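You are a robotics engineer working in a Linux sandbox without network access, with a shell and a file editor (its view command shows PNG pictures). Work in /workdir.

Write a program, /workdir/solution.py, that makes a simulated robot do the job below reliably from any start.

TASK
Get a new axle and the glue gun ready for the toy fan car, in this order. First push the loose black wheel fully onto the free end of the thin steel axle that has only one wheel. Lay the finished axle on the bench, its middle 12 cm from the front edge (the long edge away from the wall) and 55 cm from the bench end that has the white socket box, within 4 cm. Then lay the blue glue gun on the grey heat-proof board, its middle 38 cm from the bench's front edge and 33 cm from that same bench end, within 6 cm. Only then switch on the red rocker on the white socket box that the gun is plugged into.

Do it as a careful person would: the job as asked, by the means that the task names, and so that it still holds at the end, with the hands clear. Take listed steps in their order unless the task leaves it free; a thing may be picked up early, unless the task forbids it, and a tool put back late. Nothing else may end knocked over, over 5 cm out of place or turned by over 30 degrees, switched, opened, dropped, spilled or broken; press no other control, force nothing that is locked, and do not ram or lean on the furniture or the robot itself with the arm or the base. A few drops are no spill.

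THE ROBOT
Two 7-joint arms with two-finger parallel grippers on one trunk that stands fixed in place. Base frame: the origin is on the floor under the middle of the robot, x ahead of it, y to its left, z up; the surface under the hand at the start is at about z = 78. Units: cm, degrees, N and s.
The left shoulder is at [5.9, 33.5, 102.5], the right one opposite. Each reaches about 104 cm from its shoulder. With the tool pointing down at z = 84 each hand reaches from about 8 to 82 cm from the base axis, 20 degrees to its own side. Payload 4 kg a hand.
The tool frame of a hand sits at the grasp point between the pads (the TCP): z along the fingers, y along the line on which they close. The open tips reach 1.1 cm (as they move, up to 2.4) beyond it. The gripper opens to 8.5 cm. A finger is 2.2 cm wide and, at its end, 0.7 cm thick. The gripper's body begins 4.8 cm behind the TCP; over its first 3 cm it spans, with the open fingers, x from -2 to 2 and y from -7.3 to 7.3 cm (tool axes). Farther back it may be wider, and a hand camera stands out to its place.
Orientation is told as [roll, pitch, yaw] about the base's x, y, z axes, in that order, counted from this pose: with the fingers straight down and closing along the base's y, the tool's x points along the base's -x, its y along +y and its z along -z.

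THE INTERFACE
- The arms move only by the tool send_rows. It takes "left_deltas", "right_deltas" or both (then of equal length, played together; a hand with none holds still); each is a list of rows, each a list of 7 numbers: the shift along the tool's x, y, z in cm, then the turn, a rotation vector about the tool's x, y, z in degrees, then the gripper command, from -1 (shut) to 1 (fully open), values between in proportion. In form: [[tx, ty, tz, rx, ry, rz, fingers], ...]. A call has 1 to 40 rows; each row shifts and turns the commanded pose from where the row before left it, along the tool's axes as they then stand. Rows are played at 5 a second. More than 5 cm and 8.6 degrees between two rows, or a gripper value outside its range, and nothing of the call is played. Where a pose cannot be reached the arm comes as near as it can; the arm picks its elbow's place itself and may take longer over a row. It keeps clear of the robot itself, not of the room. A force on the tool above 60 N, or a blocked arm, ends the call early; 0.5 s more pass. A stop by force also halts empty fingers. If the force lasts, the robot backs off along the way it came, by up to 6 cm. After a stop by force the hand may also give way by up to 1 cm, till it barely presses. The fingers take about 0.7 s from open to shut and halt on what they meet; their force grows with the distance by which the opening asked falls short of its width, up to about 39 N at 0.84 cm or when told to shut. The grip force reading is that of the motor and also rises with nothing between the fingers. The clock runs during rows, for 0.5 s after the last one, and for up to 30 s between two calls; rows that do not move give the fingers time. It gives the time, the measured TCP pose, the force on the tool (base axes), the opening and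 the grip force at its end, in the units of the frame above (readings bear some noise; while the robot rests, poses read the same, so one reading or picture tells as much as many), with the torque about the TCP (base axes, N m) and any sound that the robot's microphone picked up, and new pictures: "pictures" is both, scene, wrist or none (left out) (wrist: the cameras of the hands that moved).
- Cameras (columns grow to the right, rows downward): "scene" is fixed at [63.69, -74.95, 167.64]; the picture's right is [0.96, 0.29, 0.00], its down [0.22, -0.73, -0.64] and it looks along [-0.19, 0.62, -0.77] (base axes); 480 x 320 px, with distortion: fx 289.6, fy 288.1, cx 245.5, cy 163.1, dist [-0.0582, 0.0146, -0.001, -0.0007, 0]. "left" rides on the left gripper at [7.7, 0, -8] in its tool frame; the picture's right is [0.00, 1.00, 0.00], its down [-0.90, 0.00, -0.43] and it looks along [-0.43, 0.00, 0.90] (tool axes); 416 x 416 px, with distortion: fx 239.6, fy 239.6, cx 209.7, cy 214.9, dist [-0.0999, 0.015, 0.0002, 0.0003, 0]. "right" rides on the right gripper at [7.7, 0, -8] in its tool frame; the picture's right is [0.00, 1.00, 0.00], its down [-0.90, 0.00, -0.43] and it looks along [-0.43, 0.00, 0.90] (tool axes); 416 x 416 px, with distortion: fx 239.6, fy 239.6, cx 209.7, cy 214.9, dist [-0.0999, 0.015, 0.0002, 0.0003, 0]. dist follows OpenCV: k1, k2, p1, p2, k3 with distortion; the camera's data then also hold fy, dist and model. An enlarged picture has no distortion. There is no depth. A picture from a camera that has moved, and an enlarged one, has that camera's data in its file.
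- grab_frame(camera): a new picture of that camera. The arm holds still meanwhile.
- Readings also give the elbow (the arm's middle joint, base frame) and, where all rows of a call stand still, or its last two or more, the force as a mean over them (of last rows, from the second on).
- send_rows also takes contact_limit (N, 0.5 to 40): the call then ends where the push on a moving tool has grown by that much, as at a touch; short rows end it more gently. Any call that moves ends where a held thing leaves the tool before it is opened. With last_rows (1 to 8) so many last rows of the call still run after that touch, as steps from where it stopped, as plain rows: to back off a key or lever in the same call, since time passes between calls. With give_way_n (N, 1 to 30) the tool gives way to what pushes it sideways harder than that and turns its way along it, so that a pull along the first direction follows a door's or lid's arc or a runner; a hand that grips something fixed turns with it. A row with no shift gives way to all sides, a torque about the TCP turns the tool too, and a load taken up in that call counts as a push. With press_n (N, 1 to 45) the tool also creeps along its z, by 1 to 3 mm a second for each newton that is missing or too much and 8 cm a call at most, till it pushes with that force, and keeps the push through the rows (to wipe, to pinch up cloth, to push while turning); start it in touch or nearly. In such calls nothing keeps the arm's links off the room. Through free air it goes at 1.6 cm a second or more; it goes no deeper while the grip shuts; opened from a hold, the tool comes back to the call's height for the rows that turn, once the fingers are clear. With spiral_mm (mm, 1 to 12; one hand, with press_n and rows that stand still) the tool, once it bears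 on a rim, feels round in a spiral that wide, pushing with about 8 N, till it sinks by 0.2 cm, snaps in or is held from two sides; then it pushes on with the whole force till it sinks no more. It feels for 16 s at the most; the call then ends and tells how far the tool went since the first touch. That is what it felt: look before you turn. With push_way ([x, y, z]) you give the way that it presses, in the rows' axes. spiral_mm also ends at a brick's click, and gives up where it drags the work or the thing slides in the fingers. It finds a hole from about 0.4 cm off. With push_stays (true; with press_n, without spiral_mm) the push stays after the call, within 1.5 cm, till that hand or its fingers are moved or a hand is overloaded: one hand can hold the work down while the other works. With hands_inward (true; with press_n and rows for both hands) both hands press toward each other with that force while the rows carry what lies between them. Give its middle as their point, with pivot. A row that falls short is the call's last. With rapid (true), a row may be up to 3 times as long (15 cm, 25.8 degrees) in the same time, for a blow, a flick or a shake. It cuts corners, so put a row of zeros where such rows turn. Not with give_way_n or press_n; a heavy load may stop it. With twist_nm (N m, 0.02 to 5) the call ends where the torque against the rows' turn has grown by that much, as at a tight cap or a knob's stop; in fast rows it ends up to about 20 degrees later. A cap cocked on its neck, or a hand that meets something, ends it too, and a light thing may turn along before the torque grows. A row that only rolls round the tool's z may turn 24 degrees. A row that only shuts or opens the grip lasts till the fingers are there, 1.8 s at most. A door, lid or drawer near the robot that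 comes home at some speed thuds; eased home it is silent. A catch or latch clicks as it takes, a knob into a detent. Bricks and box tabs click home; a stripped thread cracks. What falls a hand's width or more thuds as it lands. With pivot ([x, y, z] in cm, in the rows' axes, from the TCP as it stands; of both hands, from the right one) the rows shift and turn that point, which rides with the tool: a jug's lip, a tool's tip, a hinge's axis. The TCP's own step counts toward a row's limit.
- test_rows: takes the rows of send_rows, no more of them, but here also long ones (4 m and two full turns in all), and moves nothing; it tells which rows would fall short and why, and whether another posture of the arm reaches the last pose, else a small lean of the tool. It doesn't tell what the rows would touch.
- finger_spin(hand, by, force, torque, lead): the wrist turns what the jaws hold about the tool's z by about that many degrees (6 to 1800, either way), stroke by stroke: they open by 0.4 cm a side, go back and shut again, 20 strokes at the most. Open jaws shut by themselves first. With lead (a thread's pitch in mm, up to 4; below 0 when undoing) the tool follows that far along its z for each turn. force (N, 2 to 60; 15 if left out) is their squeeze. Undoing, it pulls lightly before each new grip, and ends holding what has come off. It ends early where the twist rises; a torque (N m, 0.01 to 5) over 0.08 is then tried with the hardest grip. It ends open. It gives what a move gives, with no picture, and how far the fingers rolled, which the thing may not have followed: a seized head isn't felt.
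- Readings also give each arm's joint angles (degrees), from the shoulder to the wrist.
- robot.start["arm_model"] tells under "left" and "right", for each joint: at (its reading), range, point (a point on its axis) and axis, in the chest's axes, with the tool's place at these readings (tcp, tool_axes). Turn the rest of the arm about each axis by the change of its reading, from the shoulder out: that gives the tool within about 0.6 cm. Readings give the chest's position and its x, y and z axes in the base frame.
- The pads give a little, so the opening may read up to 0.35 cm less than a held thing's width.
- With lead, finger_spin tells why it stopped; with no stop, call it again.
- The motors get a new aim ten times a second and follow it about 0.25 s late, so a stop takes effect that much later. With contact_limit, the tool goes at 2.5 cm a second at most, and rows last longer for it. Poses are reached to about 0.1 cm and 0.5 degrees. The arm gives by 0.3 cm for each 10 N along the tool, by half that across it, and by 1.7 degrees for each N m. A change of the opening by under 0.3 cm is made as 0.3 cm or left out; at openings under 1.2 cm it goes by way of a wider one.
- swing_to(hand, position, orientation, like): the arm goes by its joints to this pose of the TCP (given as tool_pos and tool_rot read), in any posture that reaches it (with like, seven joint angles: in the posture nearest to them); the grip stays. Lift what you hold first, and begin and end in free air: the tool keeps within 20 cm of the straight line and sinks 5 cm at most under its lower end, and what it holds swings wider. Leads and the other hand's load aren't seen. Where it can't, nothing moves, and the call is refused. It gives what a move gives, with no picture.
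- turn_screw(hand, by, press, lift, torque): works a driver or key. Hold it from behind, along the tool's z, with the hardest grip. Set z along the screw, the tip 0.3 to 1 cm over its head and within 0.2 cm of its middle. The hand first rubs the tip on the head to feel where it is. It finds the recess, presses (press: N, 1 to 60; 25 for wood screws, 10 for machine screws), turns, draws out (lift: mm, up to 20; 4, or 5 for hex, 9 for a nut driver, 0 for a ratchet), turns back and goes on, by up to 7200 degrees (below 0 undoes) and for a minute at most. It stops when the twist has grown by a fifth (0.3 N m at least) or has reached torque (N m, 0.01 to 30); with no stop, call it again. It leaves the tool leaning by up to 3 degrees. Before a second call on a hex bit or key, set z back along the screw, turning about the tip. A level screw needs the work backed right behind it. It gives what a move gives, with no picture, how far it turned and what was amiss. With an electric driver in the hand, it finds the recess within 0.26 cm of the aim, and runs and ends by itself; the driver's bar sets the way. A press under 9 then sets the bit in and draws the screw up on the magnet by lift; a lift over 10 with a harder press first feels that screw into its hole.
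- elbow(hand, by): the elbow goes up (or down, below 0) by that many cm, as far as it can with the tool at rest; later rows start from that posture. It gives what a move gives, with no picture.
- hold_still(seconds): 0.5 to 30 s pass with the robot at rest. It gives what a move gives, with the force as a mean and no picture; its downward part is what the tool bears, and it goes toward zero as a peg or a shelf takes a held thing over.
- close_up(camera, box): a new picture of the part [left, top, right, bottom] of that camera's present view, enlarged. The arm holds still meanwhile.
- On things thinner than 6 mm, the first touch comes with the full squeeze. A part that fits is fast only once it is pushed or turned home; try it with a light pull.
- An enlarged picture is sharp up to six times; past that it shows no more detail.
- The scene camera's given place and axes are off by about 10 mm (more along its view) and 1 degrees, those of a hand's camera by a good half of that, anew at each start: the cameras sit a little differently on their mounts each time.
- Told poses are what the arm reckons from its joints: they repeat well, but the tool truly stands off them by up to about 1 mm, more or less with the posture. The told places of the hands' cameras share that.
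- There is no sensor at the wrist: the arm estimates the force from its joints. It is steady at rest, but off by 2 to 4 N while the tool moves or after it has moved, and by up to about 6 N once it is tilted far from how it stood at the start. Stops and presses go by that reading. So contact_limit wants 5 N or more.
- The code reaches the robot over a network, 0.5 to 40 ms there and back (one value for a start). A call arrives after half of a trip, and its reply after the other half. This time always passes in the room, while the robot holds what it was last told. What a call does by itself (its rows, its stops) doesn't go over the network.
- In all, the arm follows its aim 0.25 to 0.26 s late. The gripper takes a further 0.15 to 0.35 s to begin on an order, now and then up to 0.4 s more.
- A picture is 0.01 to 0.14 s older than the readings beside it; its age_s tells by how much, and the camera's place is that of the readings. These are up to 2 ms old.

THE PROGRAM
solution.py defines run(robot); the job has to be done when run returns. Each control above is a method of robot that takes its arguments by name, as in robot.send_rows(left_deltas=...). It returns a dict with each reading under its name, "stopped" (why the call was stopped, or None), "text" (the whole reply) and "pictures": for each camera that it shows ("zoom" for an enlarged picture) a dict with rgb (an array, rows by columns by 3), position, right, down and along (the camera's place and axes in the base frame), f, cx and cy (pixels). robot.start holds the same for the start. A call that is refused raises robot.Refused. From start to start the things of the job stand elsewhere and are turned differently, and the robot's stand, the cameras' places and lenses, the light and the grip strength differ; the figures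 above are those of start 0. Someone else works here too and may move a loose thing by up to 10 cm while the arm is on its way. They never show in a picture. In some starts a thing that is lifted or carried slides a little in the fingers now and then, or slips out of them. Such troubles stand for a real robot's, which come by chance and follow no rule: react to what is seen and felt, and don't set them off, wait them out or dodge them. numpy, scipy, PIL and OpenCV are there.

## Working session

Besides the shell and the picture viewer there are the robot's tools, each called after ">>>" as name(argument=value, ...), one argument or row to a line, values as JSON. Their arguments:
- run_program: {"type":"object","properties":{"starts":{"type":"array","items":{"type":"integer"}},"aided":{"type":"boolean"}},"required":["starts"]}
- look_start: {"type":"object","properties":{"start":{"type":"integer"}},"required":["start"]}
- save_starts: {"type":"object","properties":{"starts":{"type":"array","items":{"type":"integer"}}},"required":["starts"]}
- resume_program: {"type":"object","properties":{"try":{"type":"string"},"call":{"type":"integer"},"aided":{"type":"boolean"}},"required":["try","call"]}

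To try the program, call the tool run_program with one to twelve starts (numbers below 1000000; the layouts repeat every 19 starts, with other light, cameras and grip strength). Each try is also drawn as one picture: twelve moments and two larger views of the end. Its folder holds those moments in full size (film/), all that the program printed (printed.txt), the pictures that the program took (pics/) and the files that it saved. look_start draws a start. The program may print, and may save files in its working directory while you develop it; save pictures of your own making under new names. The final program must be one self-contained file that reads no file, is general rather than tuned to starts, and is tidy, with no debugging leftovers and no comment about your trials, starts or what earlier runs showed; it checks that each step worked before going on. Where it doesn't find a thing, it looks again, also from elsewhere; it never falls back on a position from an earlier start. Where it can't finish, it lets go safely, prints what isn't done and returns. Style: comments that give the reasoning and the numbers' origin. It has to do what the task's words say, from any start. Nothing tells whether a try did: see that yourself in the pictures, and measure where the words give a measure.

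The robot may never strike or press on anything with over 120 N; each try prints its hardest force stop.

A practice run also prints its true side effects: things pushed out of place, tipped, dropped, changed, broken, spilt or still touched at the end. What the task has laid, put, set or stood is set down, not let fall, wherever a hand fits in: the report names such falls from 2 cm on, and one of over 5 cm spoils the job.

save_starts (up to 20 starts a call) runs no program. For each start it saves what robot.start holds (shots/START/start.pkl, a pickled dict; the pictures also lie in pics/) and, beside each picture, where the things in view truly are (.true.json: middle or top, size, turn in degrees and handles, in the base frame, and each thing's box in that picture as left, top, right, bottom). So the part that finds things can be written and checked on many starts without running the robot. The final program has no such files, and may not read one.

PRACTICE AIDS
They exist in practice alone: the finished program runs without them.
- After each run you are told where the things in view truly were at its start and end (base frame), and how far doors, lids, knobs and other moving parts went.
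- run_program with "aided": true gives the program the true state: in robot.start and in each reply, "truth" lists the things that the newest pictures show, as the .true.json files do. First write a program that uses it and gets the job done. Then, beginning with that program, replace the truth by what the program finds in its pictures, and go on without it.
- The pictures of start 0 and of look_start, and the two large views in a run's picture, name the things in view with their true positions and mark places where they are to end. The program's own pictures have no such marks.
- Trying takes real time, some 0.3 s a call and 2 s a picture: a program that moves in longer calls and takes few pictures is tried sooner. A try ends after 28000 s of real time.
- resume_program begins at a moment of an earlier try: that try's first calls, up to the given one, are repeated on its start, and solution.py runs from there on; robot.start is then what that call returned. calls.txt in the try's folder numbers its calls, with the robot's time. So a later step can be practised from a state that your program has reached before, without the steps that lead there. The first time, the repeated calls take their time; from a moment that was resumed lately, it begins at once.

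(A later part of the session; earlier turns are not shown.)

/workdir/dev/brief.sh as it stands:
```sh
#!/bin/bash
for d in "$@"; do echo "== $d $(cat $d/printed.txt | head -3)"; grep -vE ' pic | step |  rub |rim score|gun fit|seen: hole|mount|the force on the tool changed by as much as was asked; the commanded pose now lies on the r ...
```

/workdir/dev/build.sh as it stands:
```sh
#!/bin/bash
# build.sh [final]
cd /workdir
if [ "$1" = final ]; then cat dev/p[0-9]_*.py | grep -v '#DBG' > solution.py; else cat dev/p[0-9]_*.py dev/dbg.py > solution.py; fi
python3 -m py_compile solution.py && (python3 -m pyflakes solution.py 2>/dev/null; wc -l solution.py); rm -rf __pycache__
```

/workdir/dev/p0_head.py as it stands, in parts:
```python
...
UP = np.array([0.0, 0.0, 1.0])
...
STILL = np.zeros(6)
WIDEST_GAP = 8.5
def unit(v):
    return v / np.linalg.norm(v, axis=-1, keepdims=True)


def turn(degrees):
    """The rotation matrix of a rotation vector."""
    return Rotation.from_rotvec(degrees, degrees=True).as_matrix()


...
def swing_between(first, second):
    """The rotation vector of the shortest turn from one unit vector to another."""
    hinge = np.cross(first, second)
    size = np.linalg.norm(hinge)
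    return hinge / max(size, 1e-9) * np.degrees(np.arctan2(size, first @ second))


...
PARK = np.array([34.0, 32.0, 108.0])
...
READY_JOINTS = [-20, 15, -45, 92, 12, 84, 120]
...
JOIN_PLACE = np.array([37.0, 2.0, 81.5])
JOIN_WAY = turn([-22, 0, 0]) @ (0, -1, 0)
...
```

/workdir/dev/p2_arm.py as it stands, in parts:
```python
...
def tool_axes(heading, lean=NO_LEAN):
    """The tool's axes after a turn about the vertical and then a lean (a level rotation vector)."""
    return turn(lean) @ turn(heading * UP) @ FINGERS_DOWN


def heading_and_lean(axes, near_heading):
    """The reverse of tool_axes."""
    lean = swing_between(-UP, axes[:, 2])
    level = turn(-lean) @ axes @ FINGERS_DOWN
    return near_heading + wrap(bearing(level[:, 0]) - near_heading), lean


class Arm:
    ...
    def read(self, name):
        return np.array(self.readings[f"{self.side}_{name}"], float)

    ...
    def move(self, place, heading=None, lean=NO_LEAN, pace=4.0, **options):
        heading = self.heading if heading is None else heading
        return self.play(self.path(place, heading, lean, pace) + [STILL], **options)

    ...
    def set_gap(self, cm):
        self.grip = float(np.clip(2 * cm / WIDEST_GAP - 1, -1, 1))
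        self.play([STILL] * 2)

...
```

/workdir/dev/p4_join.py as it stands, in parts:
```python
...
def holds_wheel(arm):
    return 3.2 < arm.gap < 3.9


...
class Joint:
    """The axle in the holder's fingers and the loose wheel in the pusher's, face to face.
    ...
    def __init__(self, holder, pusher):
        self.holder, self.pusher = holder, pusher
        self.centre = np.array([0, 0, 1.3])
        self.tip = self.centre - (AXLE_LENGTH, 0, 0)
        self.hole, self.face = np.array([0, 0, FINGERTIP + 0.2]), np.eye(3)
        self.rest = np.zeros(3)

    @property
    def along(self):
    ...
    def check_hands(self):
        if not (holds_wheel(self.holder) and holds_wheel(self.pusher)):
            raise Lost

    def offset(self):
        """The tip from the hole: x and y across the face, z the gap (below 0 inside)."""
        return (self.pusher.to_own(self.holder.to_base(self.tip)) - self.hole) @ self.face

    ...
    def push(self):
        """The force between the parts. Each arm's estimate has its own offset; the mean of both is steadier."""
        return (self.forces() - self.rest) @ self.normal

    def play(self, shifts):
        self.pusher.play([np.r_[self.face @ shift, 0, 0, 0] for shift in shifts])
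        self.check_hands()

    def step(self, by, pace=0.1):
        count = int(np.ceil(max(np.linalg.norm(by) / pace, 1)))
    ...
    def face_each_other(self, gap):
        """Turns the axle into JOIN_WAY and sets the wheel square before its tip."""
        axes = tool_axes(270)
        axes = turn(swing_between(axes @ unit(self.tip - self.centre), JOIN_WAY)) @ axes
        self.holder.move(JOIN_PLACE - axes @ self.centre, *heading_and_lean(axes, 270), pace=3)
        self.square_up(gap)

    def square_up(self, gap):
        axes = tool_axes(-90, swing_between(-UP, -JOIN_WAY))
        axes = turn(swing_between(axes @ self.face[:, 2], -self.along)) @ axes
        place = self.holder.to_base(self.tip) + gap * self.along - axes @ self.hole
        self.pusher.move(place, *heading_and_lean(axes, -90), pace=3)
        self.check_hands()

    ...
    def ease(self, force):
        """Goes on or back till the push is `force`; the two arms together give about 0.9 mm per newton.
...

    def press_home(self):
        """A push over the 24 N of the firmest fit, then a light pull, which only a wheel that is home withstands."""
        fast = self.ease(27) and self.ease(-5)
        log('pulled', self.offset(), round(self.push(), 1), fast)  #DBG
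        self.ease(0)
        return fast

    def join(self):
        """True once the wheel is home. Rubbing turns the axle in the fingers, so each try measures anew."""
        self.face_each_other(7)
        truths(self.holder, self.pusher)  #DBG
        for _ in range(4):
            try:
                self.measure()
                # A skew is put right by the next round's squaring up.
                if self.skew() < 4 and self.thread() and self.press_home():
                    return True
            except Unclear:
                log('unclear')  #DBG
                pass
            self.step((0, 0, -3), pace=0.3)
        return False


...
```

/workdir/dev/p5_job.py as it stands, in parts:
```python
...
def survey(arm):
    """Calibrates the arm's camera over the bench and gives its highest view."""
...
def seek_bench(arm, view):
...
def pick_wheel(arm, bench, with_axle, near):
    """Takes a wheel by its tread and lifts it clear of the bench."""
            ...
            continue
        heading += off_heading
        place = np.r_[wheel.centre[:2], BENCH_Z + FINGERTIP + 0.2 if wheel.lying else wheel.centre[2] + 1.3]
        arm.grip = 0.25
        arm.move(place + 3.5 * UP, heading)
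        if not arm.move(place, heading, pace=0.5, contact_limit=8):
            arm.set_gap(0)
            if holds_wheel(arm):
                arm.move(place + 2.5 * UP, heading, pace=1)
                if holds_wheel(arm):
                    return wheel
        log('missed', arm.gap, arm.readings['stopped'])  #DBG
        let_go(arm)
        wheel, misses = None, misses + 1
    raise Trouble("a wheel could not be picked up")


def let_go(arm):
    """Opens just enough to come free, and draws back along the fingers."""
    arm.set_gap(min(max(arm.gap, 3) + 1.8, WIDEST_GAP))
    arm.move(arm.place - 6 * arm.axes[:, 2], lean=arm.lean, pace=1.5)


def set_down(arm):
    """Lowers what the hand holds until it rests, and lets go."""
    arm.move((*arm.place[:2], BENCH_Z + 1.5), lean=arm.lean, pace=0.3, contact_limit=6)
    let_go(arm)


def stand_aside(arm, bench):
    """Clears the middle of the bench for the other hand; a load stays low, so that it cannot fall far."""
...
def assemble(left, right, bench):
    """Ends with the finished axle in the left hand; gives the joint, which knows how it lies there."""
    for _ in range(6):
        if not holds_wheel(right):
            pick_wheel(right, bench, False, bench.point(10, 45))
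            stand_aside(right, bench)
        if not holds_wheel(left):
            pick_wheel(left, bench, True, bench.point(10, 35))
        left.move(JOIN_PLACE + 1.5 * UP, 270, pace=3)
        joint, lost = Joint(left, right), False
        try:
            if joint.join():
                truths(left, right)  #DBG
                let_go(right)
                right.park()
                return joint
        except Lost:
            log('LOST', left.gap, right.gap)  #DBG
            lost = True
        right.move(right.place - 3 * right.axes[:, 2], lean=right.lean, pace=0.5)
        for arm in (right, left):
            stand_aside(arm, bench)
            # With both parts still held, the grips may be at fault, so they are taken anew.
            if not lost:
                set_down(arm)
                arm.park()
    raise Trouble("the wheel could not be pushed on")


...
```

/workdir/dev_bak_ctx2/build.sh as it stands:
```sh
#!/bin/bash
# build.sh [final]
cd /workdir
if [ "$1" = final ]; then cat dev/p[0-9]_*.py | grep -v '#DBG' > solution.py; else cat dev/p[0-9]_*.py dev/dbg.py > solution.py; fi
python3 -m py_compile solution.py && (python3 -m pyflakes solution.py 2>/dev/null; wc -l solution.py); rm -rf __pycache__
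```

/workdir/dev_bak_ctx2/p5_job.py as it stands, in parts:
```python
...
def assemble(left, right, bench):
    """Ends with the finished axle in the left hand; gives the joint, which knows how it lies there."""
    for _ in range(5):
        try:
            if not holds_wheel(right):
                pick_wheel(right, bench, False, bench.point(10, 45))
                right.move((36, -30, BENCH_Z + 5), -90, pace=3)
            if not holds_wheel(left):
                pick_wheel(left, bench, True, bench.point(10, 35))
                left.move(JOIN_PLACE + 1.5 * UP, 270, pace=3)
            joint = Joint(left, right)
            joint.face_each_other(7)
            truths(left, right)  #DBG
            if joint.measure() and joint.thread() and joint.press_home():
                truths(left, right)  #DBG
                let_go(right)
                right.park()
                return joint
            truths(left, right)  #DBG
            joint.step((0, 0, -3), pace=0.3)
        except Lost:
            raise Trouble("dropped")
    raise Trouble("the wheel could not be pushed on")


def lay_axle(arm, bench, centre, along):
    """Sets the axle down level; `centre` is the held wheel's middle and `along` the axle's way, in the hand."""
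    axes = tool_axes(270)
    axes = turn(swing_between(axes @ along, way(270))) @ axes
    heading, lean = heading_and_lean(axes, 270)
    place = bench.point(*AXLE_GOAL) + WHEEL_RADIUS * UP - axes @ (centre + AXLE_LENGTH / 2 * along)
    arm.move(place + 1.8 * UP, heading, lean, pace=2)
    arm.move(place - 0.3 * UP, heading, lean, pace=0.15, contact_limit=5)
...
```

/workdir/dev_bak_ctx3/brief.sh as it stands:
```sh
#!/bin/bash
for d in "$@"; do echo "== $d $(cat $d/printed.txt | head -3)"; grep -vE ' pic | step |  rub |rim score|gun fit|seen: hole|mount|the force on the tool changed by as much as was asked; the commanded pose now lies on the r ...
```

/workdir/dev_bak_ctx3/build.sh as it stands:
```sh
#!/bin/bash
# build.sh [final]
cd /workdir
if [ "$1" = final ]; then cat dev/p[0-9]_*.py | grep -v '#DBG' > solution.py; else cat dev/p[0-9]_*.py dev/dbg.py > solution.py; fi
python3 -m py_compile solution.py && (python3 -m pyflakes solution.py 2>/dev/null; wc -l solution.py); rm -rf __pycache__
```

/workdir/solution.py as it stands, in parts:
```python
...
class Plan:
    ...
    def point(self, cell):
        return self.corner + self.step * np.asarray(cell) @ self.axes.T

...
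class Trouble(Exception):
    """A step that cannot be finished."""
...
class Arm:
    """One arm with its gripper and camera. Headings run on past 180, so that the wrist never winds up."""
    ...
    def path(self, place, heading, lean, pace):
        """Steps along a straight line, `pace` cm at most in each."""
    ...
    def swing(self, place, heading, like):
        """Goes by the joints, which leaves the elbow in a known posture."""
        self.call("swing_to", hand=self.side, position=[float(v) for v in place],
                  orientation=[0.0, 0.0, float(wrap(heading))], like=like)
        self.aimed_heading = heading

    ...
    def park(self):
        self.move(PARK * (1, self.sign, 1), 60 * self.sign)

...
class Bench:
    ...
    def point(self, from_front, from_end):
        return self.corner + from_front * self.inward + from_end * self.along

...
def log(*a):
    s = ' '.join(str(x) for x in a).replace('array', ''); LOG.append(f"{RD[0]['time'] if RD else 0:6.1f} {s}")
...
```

View /workdir/runs/020_start9/film.png

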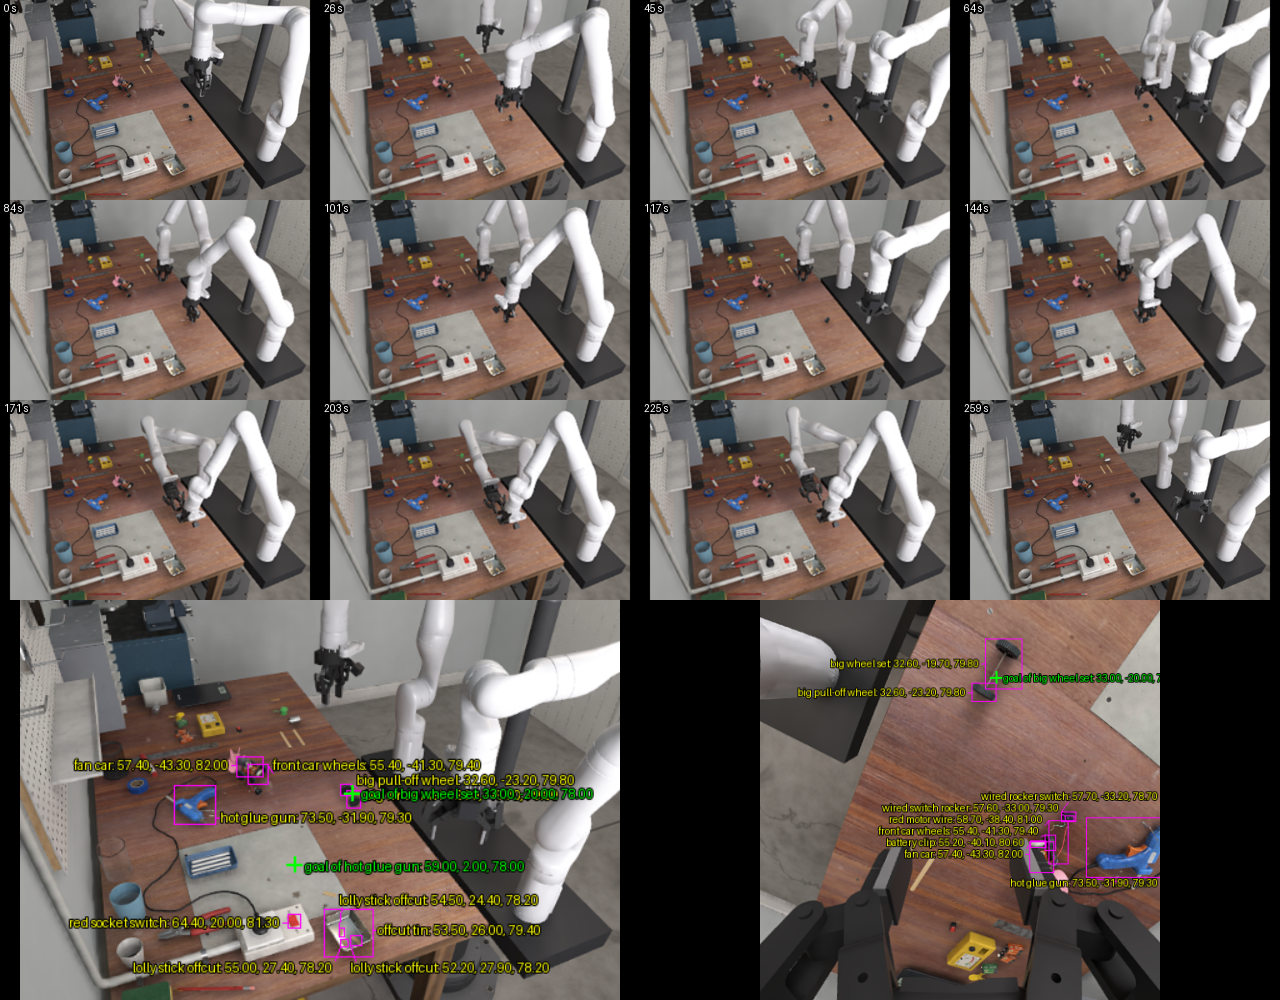

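```bash
cd /workdir && python3 - <<'EOF'
p='dev/p4_join.py'; s=open(p).read()
s=s.replace('''        axes = tool_axes(270)
        axes = turn(swing_between(axes @ unit(self.tip - self.centre), JOIN_WAY)) @ axes
        self.holder.move(JOIN_PLACE - axes @ self.centre, *heading_and_lean(axes, 270), pace=3)
        self.square_up(gap)
''','''        axes = tool_axes(270)
        axes = turn(swing_between(axes @ unit(self.tip - self.centre), JOIN_WAY)) @ axes
        self.check_hands()
        self.holder.move(JOIN_PLACE - axes @ self.centre, *heading_and_lean(axes, 270), pace=3)
        self.check_hands()
        self.square_up(gap)
''')
open(p,'w').write(s)
p='dev/p5_job.py'; s=open(p).read()
s=s.replace('''    """Opens just enough to come free, and draws back along the fingers."""
    arm.set_gap(min(max(arm.gap, 3) + 1.8, WIDEST_GAP))
''','''    """Opens just enough to come free, and draws back along the fingers.

    Empty fingers stay shut: opening them over what has slipped out could set it rolling.
    """
    if arm.gap > 0.5:
        arm.set_gap(max(arm.gap, 3) + 1.8)
''')
s=s.replace("arm.move(place + 2.5 * UP, heading, pace=1)","arm.move(place + 3 * UP, heading, pace=1)")
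s=s.replace("left.move(JOIN_PLACE + 1.5 * UP, 270, pace=3)","left.move(JOIN_PLACE + 2.5 * UP, 270, pace=3)")
open(p,'w').write(s)
EOF
dev/build.sh
```

```text
1245 solution.py
```

>>> run_program(
  starts=[116,130,131],
)

```text
start 116: the program ran to its end; ended at 303 s after 136 calls; force stops 0; side effects: none; picture: runs/021_start116/film.png
truly, at the start (base frame, cm): big wheel set middle [34.8, 10.0, 79.8], turned -90.0 degrees; bench front strip top [34.0, -30.0, 78.0], turned -90.0 degrees; hot glue gun middle [77.6, -12.8, 79.3], turned -171.0 degrees; grey heat-proof board top [59.0, 12.0, 78.0], turned -90.0 degrees; red socket switch middle [64.4, 30.0, 81.3], turned to -11.0 degrees (shut -11.0, open 11.0); offcut tin middle [53.5, 36.0, 79.4], turned -84.0 degrees; lolly stick offcut middle [52.2, 37.9, 78.2], turned -70.0 degrees; lolly stick offcut middle [55.0, 37.4, 78.2], turned -85.0 degrees; lolly stick offcut middle [54.5, 34.4, 78.2], turned -120.0 degrees; black and grey motor wire middle [57.8, -29.9, 82.8]; wired switch rocker middle [57.6, -23.0, 79.3], turned to -12.0 degrees (shut -12.0, open 12.0); lolly stick offcut middle [52.5, 23.0, 78.1], turned -40.0 degrees; glue gun plug middle [72.0, 29.3, 82.4], turned 0.0 degrees; wired rocker switch middle [57.7, -23.2, 78.7], turned -151.0 degrees; battery clip middle [55.2, -30.1, 80.6], turned -139.0 degrees; red motor wire middle [58.7, -28.4, 81.0]
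truly, at the end (base frame, cm): big wheel set middle [32.9, -9.3, 79.8], turned 180.0 degrees; bench front strip top [34.0, -30.0, 78.0], turned -90.0 degrees; hot glue gun middle [59.1, 12.2, 79.3], turned 169.0 degrees; grey heat-proof board top [59.0, 12.0, 78.0], turned -90.0 degrees; red socket switch middle [64.4, 30.0, 81.3], turned to 10.9 degrees (shut -11.0, open 11.0); big pull-off wheel middle [32.9, -12.8, 79.8], turned 180.0 degrees; battery clip middle [55.2, -30.1, 80.6], turned -139.0 degrees; black and grey motor wire middle [57.8, -29.9, 82.8]; lolly stick middle [35.0, -50.0, 78.1], turned -90.0 degrees; lolly stick middle [40.0, -50.0, 78.1], turned -90.0 degrees; offcut tin middle [53.5, 36.0, 79.4], turned -84.0 degrees; fan car middle [57.4, -33.3, 82.0], turned -139.0 degrees; lolly stick offcut middle [52.2, 37.9, 78.2], turned -70.0 degrees; front car wheels middle [55.4, -31.3, 79.4], turned to -0.1 degrees (shut 0.0, open 360.0); lolly stick offcut middle [54.5, 34.4, 78.2], turned -120.0 degrees; lolly stick offcut middle [52.5, 23.0, 78.1], turned -40.0 degrees
truly, parts that move: red socket switch turns from -11 (shut) to 11 (open) degrees: -11 at the start, -11 to 10.9 on the way, 10.9 at the end; wired switch rocker turns from -12 (shut) to 12 (open) degrees: -12 at the start, -12 to -12 on the way, -12 at the end; front car wheels turns from 0 (shut) to 360 (open) degrees: -0.1 at the start, -0.1 to -0.1 on the way, -0.1 at the end; pink car propeller turns from 0 (shut) to 360 (open) degrees: -0 at the start, -0 to -0 on the way, -0 at the end; rear car wheels turns from 0 (shut) to 360 (open) degrees: -0.1 at the start, -0.1 to -0.1 on the way, -0.1 at the end; glue gun wire stand turns from -18 (shut) to 50 (open) degrees: 0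 at the start, 0 to 3.5 on the way, 3.5 at the end; glue gun trigger turns from 0 (shut) to 26 (open) degrees: -0 at the start, -0 to -0 on the way, -0 at the end; loaded glue stick slides from 0 (shut) to 74 (open) mm: 0 at the start, 0 to 0 on the way, 0 at the end

start 130: the program ran to its end; ended at 290 s after 133 calls; force stops 0; side effects: none; picture: runs/021_start130/film.png
truly, at the start (base frame, cm): big wheel set middle [34.8, 5.0, 79.8], turned -90.0 degrees; bench front strip top [34.0, -35.0, 78.0], turned -90.0 degrees; hot glue gun middle [73.5, -18.5, 79.3], turned -165.0 degrees; grey heat-proof board top [59.0, 7.0, 78.0], turned -90.0 degrees; red socket switch middle [64.4, 25.0, 81.3], turned to -11.0 degrees (shut -11.0, open 11.0); offcut tin middle [53.5, 31.0, 79.4], turned -84.0 degrees; lolly stick offcut middle [52.5, 18.0, 78.1], turned -40.0 degrees; big pull-off wheel middle [29.0, -7.0, 78.5], turned -90.0 degrees; lolly stick offcut middle [52.2, 32.9, 78.2], turned -70.0 degrees; lolly stick offcut middle [54.5, 29.4, 78.2], turned -120.0 degrees; lolly stick offcut middle [55.0, 32.4, 78.2], turned -85.0 degrees
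truly, at the end (base frame, cm): big wheel set middle [32.8, -14.4, 79.8], turned 179.0 degrees; bench front strip top [34.0, -35.0, 78.0], turned -90.0 degrees; hot glue gun middle [58.6, 7.3, 79.3], turned -166.0 degrees; grey heat-proof board top [59.0, 7.0, 78.0], turned -90.0 degrees; red socket switch middle [64.4, 25.0, 81.3], turned to 10.8 degrees (shut -11.0, open 11.0); big pull-off wheel middle [32.8, -17.8, 79.8], turned -180.0 degrees; battery clip middle [55.2, -35.1, 80.6], turned -139.0 degrees; black and grey motor wire middle [57.8, -34.9, 82.8]; lolly stick offcut middle [52.2, 32.9, 78.2], turned -70.0 degrees; offcut tin middle [53.5, 31.0, 79.4], turned -84.0 degrees; fan car middle [57.4, -38.3, 82.0], turned -139.0 degrees; front car wheels middle [55.4, -36.3, 79.4], turned to -0.1 degrees (shut 0.0, open 360.0); lolly stick offcut middle [54.5, 29.4, 78.2], turned -120.0 degrees; lolly stick offcut middle [55.0, 32.4, 78.2], turned -85.0 degrees; red motor wire middle [58.7, -33.4, 81.0]; wired switch rocker middle [57.6, -28.0, 79.3], turned to -12.0 degrees (shut -12.0, open 12.0)
truly, parts that move: red socket switch turns from -11 (shut) to 11 (open) degrees: -11 at the start, -11 to 10.8 on the way, 10.8 at the end; front car wheels turns from 0 (shut) to 360 (open) degrees: -0.1 at the start, -0.1 to -0.1 on the way, -0.1 at the end; wired switch rocker turns from -12 (shut) to 12 (open) degrees: -12 at the start, -12 to -12 on the way, -12 at the end; pink car propeller turns from 0 (shut) to 360 (open) degrees: -0 at the start, -0 to -0 on the way, -0 at the end; rear car wheels turns from 0 (shut) to 360 (open) degrees: -0.1 at the start, -0.1 to -0.1 on the way, -0.1 at the end; glue gun wire stand turns from -18 (shut) to 50 (open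) degrees: 0 at the start, 0 to 1.3 on the way, 1.2 at the end; glue gun trigger turns from 0 (shut) to 26 (open) degrees: -0 at the start, -0 to -0 on the way, -0 at the end; loaded glue stick slides from 0 (shut) to 74 (open) mm: 0 at the start, 0 to 0 on the way, -0 at the end

start 131: the program ran to its end; ended at 333 s after 154 calls; force stops 0; side effects: none; picture: runs/021_start131/film.png
truly, at the start (base frame, cm): big wheel set middle [39.8, 10.0, 79.8], turned -90.0 degrees; bench front strip top [39.0, -30.0, 78.0], turned -90.0 degrees; hot glue gun middle [79.1, -14.2, 79.3], turned -133.0 degrees; grey heat-proof board top [64.0, 12.0, 78.0], turned -90.0 degrees; red socket switch middle [69.4, 30.0, 81.3], turned to -11.0 degrees (shut -11.0, open 11.0); lolly stick offcut middle [57.5, 23.0, 78.1], turned -40.0 degrees; offcut tin middle [58.5, 36.0, 79.4], turned -84.0 degrees; lolly stick offcut middle [57.2, 37.9, 78.2], turned -70.0 degrees; lolly stick offcut middle [59.5, 34.4, 78.2], turned -120.0 degrees; big pull-off wheel middle [34.0, -2.0, 78.5], turned -90.0 degrees; lolly stick offcut middle [60.0, 37.4, 78.2], turned -85.0 degrees
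truly, at the end (base frame, cm): big wheel set middle [38.0, -9.3, 79.8], turned -179.0 degrees; bench front strip top [39.0, -30.0, 78.0], turned -90.0 degrees; hot glue gun middle [63.8, 11.8, 79.4], turned 57.0 degrees; grey heat-proof board top [64.0, 12.0, 78.0], turned -90.0 degrees; red socket switch middle [69.4, 30.0, 81.3], turned to 10.9 degrees (shut -11.0, open 11.0); big pull-off wheel middle [38.1, -12.7, 79.8], turned -21.0 degrees; lolly stick middle [40.0, -50.0, 78.1], turned -90.0 degrees; lolly stick middle [45.0, -50.0, 78.1], turned -90.0 degrees; battery clip middle [60.2, -30.1, 80.6], turned -139.0 degrees; lolly stick offcut middle [57.2, 37.9, 78.2], turned -70.0 degrees; offcut tin middle [58.5, 36.0, 79.4], turned -84.0 degrees; black and grey motor wire middle [62.8, -29.9, 82.8]; front car wheels middle [60.4, -31.3, 79.4], turned to -0.1 degrees (shut 0.0, open 360.0); fan car middle [62.4, -33.3, 82.0], turned -139.0 degrees; lolly stick offcut middle [57.5, 23.0, 78.1], turned -40.0 degrees; lolly stick offcut middle [59.5, 34.4, 78.2], turned -120.0 degrees
truly, parts that move: red socket switch turns from -11 (shut) to 11 (open) degrees: -11 at the start, -11 to 10.9 on the way, 10.9 at the end; front car wheels turns from 0 (shut) to 360 (open) degrees: -0.1 at the start, -0.1 to -0.1 on the way, -0.1 at the end; rear car wheels turns from 0 (shut) to 360 (open) degrees: -0.1 at the start, -0.1 to -0.1 on the way, -0.1 at the end; pink car propeller turns from 0 (shut) to 360 (open) degrees: -0 at the start, -0 to -0 on the way, -0 at the end; wired switch rocker turns from -12 (shut) to 12 (open) degrees: -12 at the start, -12 to -12 on the way, -12 at the end; glue gun wire stand turns from -18 (shut) to 50 (open) degrees: 0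 at the start, -0.2 to 1.8 on the way, 1.8 at the end; glue gun trigger turns from 0 (shut) to 26 (open) degrees: -0 at the start, -0 to -0 on the way, -0 at the end; loaded glue stick slides from 0 (shut) to 74 (open) mm: 0 at the start, 0 to 0 on the way, 0 at the end
```

```bash
cd /workdir && sed -n '/threaded/,/laid/p' runs/021_start116/log.txt | cut -c1-100; echo; sed -n '/threaded/,/laid/p' runs/021_start131/log.txt | cut -c1-100; dev/brief.sh runs/021_start116 runs/021_start131 | grep -E 'touched|axle|threaded|rest'
```

```text
 159.6 threaded [ 0.08 -0.03 -0.38] 0.17
 161.3    step [0.  0.  0.4] off [ 0.08 -0.01 -0.38] push 6.4 [-0.21 -1.8   6.44]
 163.0    step [0.  0.  0.4] off [ 0.12 -0.04 -0.38] push 9.3 [-1.41 -2.02  9.35]
 164.8    step [0.  0.  0.4] off [ 0.09 -0.   -0.38] push 13.1 [ 0.01 -2.74 13.09]
 166.5    ! right ['heard: snap']
 166.5    step [0.  0.  0.4] off [ 0.06 -0.02 -0.5 ] push 16.3 [-0.11 -1.5  16.27]
 168.2    step [0.  0.  0.4] off [ 0.05 -0.02 -0.53] push 20.5 [-0.86 -1.27 20.56]
 169.9    step [0.  0.  0.4] off [ 0.03 -0.01 -0.52] push 24.3 [-0.64 -0.27 24.33]
 171.5    step [0.   0.   0.22] off [-0.02 -0.04 -0.52] push 25.5 [-0.47 -0.73 25.55]
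 172.8    step [0.   0.   0.12] off [ 0.   -0.03 -0.57] push 25.7 [-0.85 -1.28 25.81]
 174.1    step [0.  0.  0.1] off [ 0.   -0.05 -0.73] push 25.8 [-0.5  -2.17 25.87]
 176.3    step [ 0.   0.  -0.6] off [ 0.01 -0.05 -0.71] push 20.7 [-1.43 -1.84 20.82]
 178.4    step [ 0.   0.  -0.6] off [ 0.03 -0.03 -0.74] push 15.0 [-0.86 -1.35 15.09]
 180.5    step [ 0.   0.  -0.6] off [ 0.   -0.09 -0.74] push 8.7 [-1.99 -1.09  8.79]
 182.6    step [ 0.   0.  -0.6] off [ 0.   -0.08 -0.69] push 4.1 [-1.6  -1.17  4.15]
 184.8    step [ 0.   0.  -0.6] off [ 0.08 -0.06 -0.69] push -3.4 [-2.47 -2.63 -3.33]
 186.1    step [ 0.    0.   -0.13] off [ 0.09 -0.04 -0.69] push -4.5 [-2.68 -3.13 -4.38]
 186.1 pulled [ 0.09 -0.04 -0.69] -4.5 True
 187.8    step [0.   0.   0.36] off [ 0.09 -0.08 -0.72] push -2.1 [-3.7  -3.64 -1.97]
 189.2    step [0.   0.   0.17] off [ 0.08 -0.07 -0.74] push 1.5 [-2.22 -2.81  1.58]
 190.5    step [ 0.    0.   -0.12] off [ 0.1  -0.06 -0.72] push 0.1 [-2.51 -3.55  0.19]
 205.0    ! left ["stopped in row 16 (left hand): the force on the tool changed by as much as was as
 205.0 laid [ 0.09 -0.01 -0.16] 3.56 True
 140.4 touched: hole [-0.19 0.07 1.28] [0.01 0. 1. ] tip [-6.52 -0.05 1.29] off [ 0.09 -0.54 0. ] centre [-0.13 0. 1.07] way [-1. -0.01 0.03] skew 1.81
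 193.2 axle [33.04 -6.4 79.8 ] (([ 33.03, -12.73, 79.8 ]), 6.33)
 224.1 rest -20 0 -101.51 [ 1.41 -0.29 0. ]
 261.9 axle [33.05 -6.37 79.8 ] (([ 33.03, -12.72, 79.8 ]), 6.34)
 125.6 touched: hole [-0.21 -0.15 2.14] [0.04 0. 1. ] tip [-6.61 -0.13 1.39] off [ 0.05 -0.58 -0. ] centre [-0.22 0. 1.36] way [-1. -0.02 0. ] skew 2.50
 159.6 threaded [ 0.08 -0.03 -0.38] 0.17
 210.3 axle [37.86 -6.39 79.8 ] (([ 37.99, -12.75, 79.8 ]), 6.36)
 238.8 rest -170 0 -212.53 [ 4.53 7.11 -0. ]
 291.5 axle [37.85 -6.36 79.8 ] (([ 37.99, -12.73, 79.8 ]), 6.36)
```

```bash
cd /workdir && python3 - <<'EOF'
p='dev/p4_join.py'; s=open(p).read()
old=s[s.index('    def press_home'):s.index('    def join')]
new='''    def press_home(self):
        """Pushes till the fit snaps, then tries it with a light pull, which only a wheel that is home withstands."""
        # The firmest fits need 24 N, but from about 25 N on the parts may slide in the fingers.
        self.ease(20)
        if not self.snapped:
            self.ease(26)
        fast = self.ease(-5)
        log('pulled', self.offset(), round(self.push(), 1), fast)  #DBG
        self.ease(0)
        self.snapped = fast
        return fast

'''
s=s.replace(old,new)
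s=s.replace('''        self.rest = np.zeros(3)

''','''        self.rest, self.snapped = np.zeros(3), False

''',1)
s=s.replace('''for shift in shifts])
        self.check_hands()
''','''for shift in shifts])
        self.snapped |= "snap" in self.pusher.readings["text"]
        self.check_hands()
''')
open(p,'w').write(s)
p='dev/p5_job.py'; s=open(p).read()
old=s[s.index("        joint, lost = Joint(left, right), False"):s.index('    raise Trouble("the wheel could not be pushed on")')]
new='''        joint = Joint(left, right)
        try:
            home, lost = joint.join(), False
        except Lost:
            log('LOST', left.gap, right.gap)  #DBG
            home, lost = joint.snapped, True
        if home:
            if holds_wheel(left):
                let_go(right)
            else:
                stand_aside(left, bench)
                set_down(right)
            right.park()
            return joint
        right.move(right.place - 3 * right.axes[:, 2], lean=right.lean, pace=0.5)
        for arm in (right, left):
            stand_aside(arm, bench)
            # With both parts still held, the grips may be at fault, so they are taken anew.
            if not lost:
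                set_down(arm)
                arm.park()
'''
s=s.replace(old,new); open(p,'w').write(s)
EOF
sed -i '/^HOLE_DEPTH/d' dev/p0_head.py
grep -h "snap" runs/021_start116/calls.txt | head -2 | cut -c1-300
cat > dev/exp_drop.py <<'EOF'


def _run(robot):
    readings = dict(robot.start)
    left, right = Arm(robot, "left", readings), Arm(robot, "right", readings)
    for arm in (right, left):
        arm.swing(PARK * (1, arm.sign, 1), 30 * arm.sign, READY_JOINTS)
    bench, rocker = seek_bench(left, survey(left))
    left.park(); survey(right)
    for lean, z, moving in ((68, 84.8, 0), (68, 84.8, 0), (68, 85.8, 1), (55, 84.5, 1), (68, 84.8, 1), (40, 84.3, 1), (68, 84.8, 0), (68, 86, 0)):
        pick_wheel(right, bench, False, bench.point(10, 45))
        stand_aside(right, bench)
        steps = right.path(np.array([37, -10, z]), -90, np.array([lean, 0, 0.]), 3)
        right.play(steps[:-2] if moving else steps + [STILL] * 3)
        right.grip = 0.3
        right.play((steps[-2:] if moving else []) + [STILL] * 12)
        right.move(right.place + 8 * UP, lean=right.lean); right.park()
        for t in robot.grab_frame(camera='scene').get('truth', []) + robot.grab_frame(camera='right').get('truth', []):
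            if t['name'].startswith('big pull'):
                print(lean, z, moving, t['centre'], t['yaw'], t['tilt']); break
EOF
dev/build.sh && cat dev/exp_drop.py >> solution.py
```

```text
1254 solution.py
```

>>> run_program(
  starts=[0],
  aided=true,
)

```text
start 0: the program crashed; ended at 104 s after 49 calls; force stops 0; side effects: wheel set/wheel on the floor; picture: runs/022_start0/film.png
truly, at the start (base frame, cm): big wheel set middle [34.8, 5.0, 79.8], turned -90.0 degrees; bench front strip top [34.0, -35.0, 78.0], turned -90.0 degrees; hot glue gun middle [75.0, -30.2, 79.3], turned -39.0 degrees; grey heat-proof board top [59.0, 7.0, 78.0], turned -90.0 degrees; red socket switch middle [64.4, 25.0, 81.3], turned to -11.0 degrees (shut -11.0, open 11.0); lolly stick offcut middle [52.5, 18.0, 78.1], turned -40.0 degrees; offcut tin middle [53.5, 31.0, 79.4], turned -84.0 degrees; lolly stick offcut middle [54.5, 29.5, 78.2], turned -120.0 degrees; big pull-off wheel middle [29.0, -7.0, 78.5], turned -90.0 degrees; lolly stick offcut middle [52.2, 33.0, 78.2], turned -70.0 degrees; lolly stick offcut middle [55.0, 32.5, 78.2], turned -85.0 degrees; glue gun plug middle [72.0, 24.3, 82.4], turned 0.0 degrees
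truly, at the end (base frame, cm): big wheel set middle [34.8, 5.0, 79.8], turned -90.0 degrees; bench front strip top [34.0, -35.0, 78.0], turned -90.0 degrees; hot glue gun middle [75.0, -30.2, 79.3], turned -39.0 degrees; grey heat-proof board top [59.0, 7.0, 78.0], turned -90.0 degrees; red socket switch middle [64.4, 25.0, 81.3], turned to -11.0 degrees (shut -11.0, open 11.0); lolly stick middle [35.0, -55.0, 78.1], turned -90.0 degrees; lolly stick middle [40.0, -55.0, 78.1], turned -90.0 degrees; can motor middle [32.7, -65.0, 79.4], turned -90.0 degrees; lolly stick offcut middle [52.2, 33.0, 78.2], turned -70.0 degrees; offcut tin middle [53.5, 31.0, 79.4], turned -84.0 degrees; fan car middle [57.4, -38.3, 82.0], turned -139.0 degrees; battery clip middle [55.3, -35.1, 80.6], turned -139.0 degrees; pink car propeller middle [61.0, -40.9, 83.1], turned to -0.0 degrees (shut 0.0, open 360.0); front car wheels middle [55.4, -36.3, 79.4], turned to -0.1 degrees (shut 0.0, open 360.0); rear car wheels middle [58.4, -38.9, 79.8], turned to -0.1 degrees (shut 0.0, open 360.0); red switch rocker middle [54.0, -66.5, 79.3], turned to -12.0 degrees (shut -12.0, open 12.0)
truly, parts that move: red socket switch turns from -11 (shut) to 11 (open) degrees: -11 at the start, -11 to -11 on the way, -11 at the end; front car wheels turns from 0 (shut) to 360 (open) degrees: -0.1 at the start, -0.1 to -0.1 on the way, -0.1 at the end; wired switch rocker turns from -12 (shut) to 12 (open) degrees: -12 at the start, -12 to -12 on the way, -12 at the end; pink car propeller turns from 0 (shut) to 360 (open) degrees: -0 at the start, -0 to -0 on the way, -0 at the end; rear car wheels turns from 0 (shut) to 360 (open) degrees: -0.1 at the start, -0.1 to -0.1 on the way, -0.1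 at the end; loaded glue stick slides from 0 (shut) to 74 (open) mm: 0 at the start, 0 to 0 on the way, 0 at the end; red switch rocker turns from -12 (shut) to 12 (open) degrees: -12 at the start, -12 to -12 on the way, -12 at the end
Traceback (most recent call last):
  File "solution.py", line 1252, in run
    try: _run(robot)
         ~~~~^^^^^^^
  File "solution.py", line 1265, in _run
    pick_wheel(right, bench, False, bench.point(10, 45))
    ~~~~~~~~~~^^^^^^^^^^^^^^^^^^^^^^^^^^^^^^^^^^^^^^^^^^
  File "solution.py", line 925, in pick_wheel
    wheel = wheel or seek_wheel(arm, bench, with_axle, near)
                     ~~~~~~~~~~^^^^^^^^^^^^^^^^^^^^^^^^^^^^^
  File "solution.py", line 907, in seek_wheel
    raise Trouble("the axle was not found" if with_axle else "the loose wheel was not found")
<run_path>.Trouble: the loose wheel was not found
```

View /workdir/runs/022_start0/film.png

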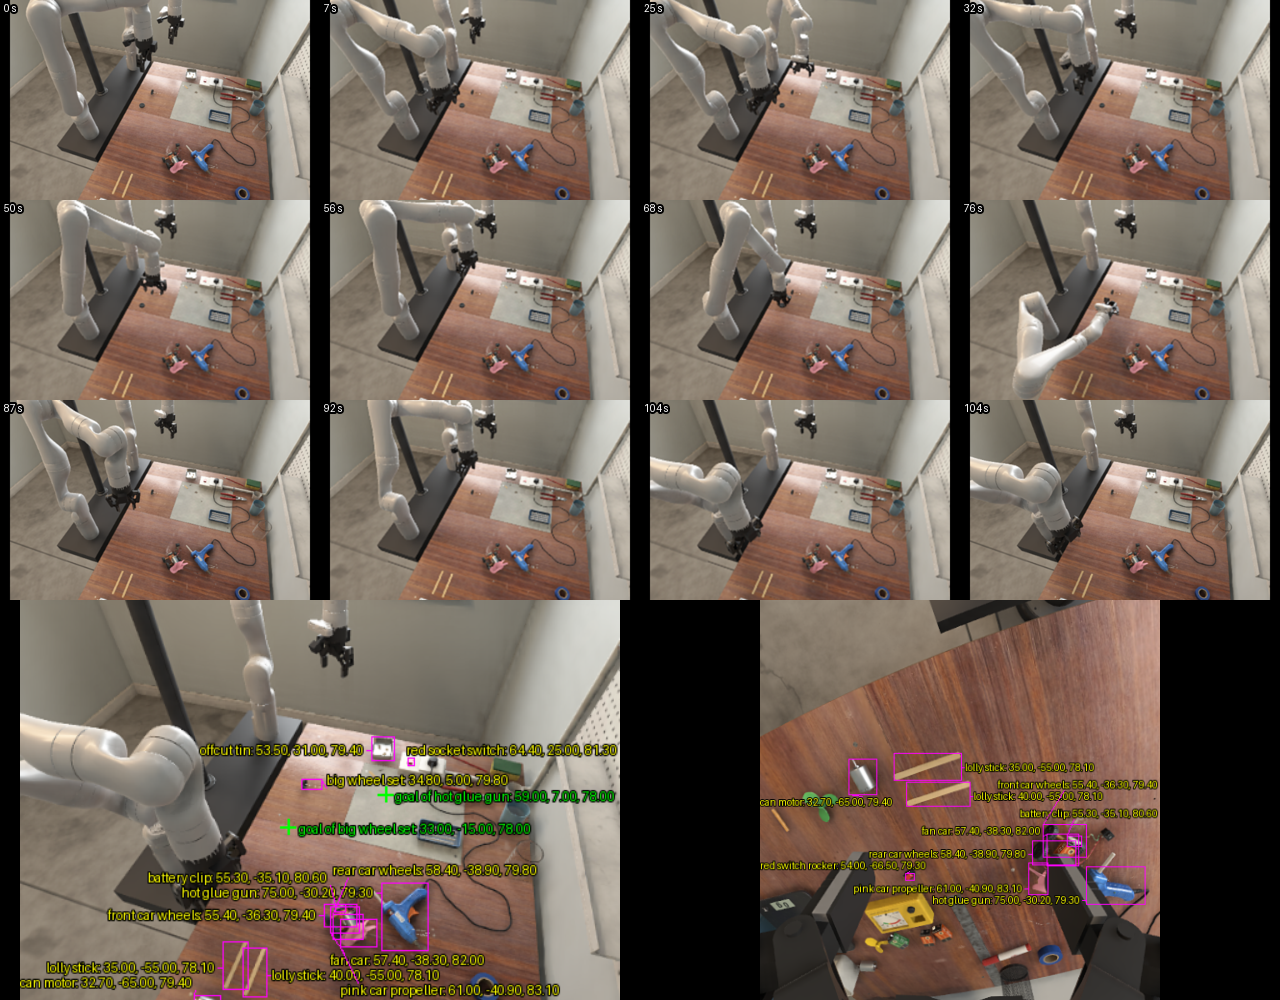

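```bash
cd /workdir && cat runs/022_start0/printed.txt | head -5; tail -22 runs/022_start0/calls.txt | cut -c1-140
```

```text
Traceback (most recent call last):
28 64.0 s send_rows
29 66.3 s send_rows
30 67.9 s send_rows
31 69.4 s send_rows
32 72.0 s send_rows
33 76.5 s send_rows
34 79.8 s send_rows
35 81.0 s send_rows
36 86.8 s send_rows
37 86.8 s grab_frame
38 86.8 s grab_frame
39 88.2 s send_rows
40 91.1 s send_rows
41 91.2 s grab_frame
42 91.8 s close_up
43 94.3 s send_rows
44 94.4 s grab_frame
45 98.5 s send_rows
46 98.6 s grab_frame
47 99.1 s close_up
48 103.9 s send_rows
49 103.9 s grab_frame
```

```bash
cd /workdir && dev/build.sh && cat > dev/sum.sh <<'EOF'
#!/bin/bash
for d in "$@"; do echo "${d#runs/} $(grep -cE ' wheel \[' $d/log.txt)w $(grep -cE ' gun \[' $d/log.txt)g $(grep -cE 'missed|LOST|unclear' $d/log.txt)miss $(grep -c 'held thing left' $d/log.txt)left $(grep -c threaded $d/log.txt)thr $(grep -c snap $d/log.txt)snap $(grep -cE ' axle ' $d/log.txt)ax; $(grep -E 'touched' $d/log.txt | tail -1 | sed -E 's/.*hole (\[[^]]*\]).*centre (\[[^]]*\]).*/\1 \2/') $(grep pulled $d/log.txt | tail -1 | cut -c15-) $(grep -E ' rest ' $d/log.txt | tail -1| awk '{print "turn",$3}') $(head -c 100 $d/printed.txt)"; done | sed -E 's/ +/ /g'
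EOF
chmod +x dev/sum.sh
```

```text
1254 solution.py
```

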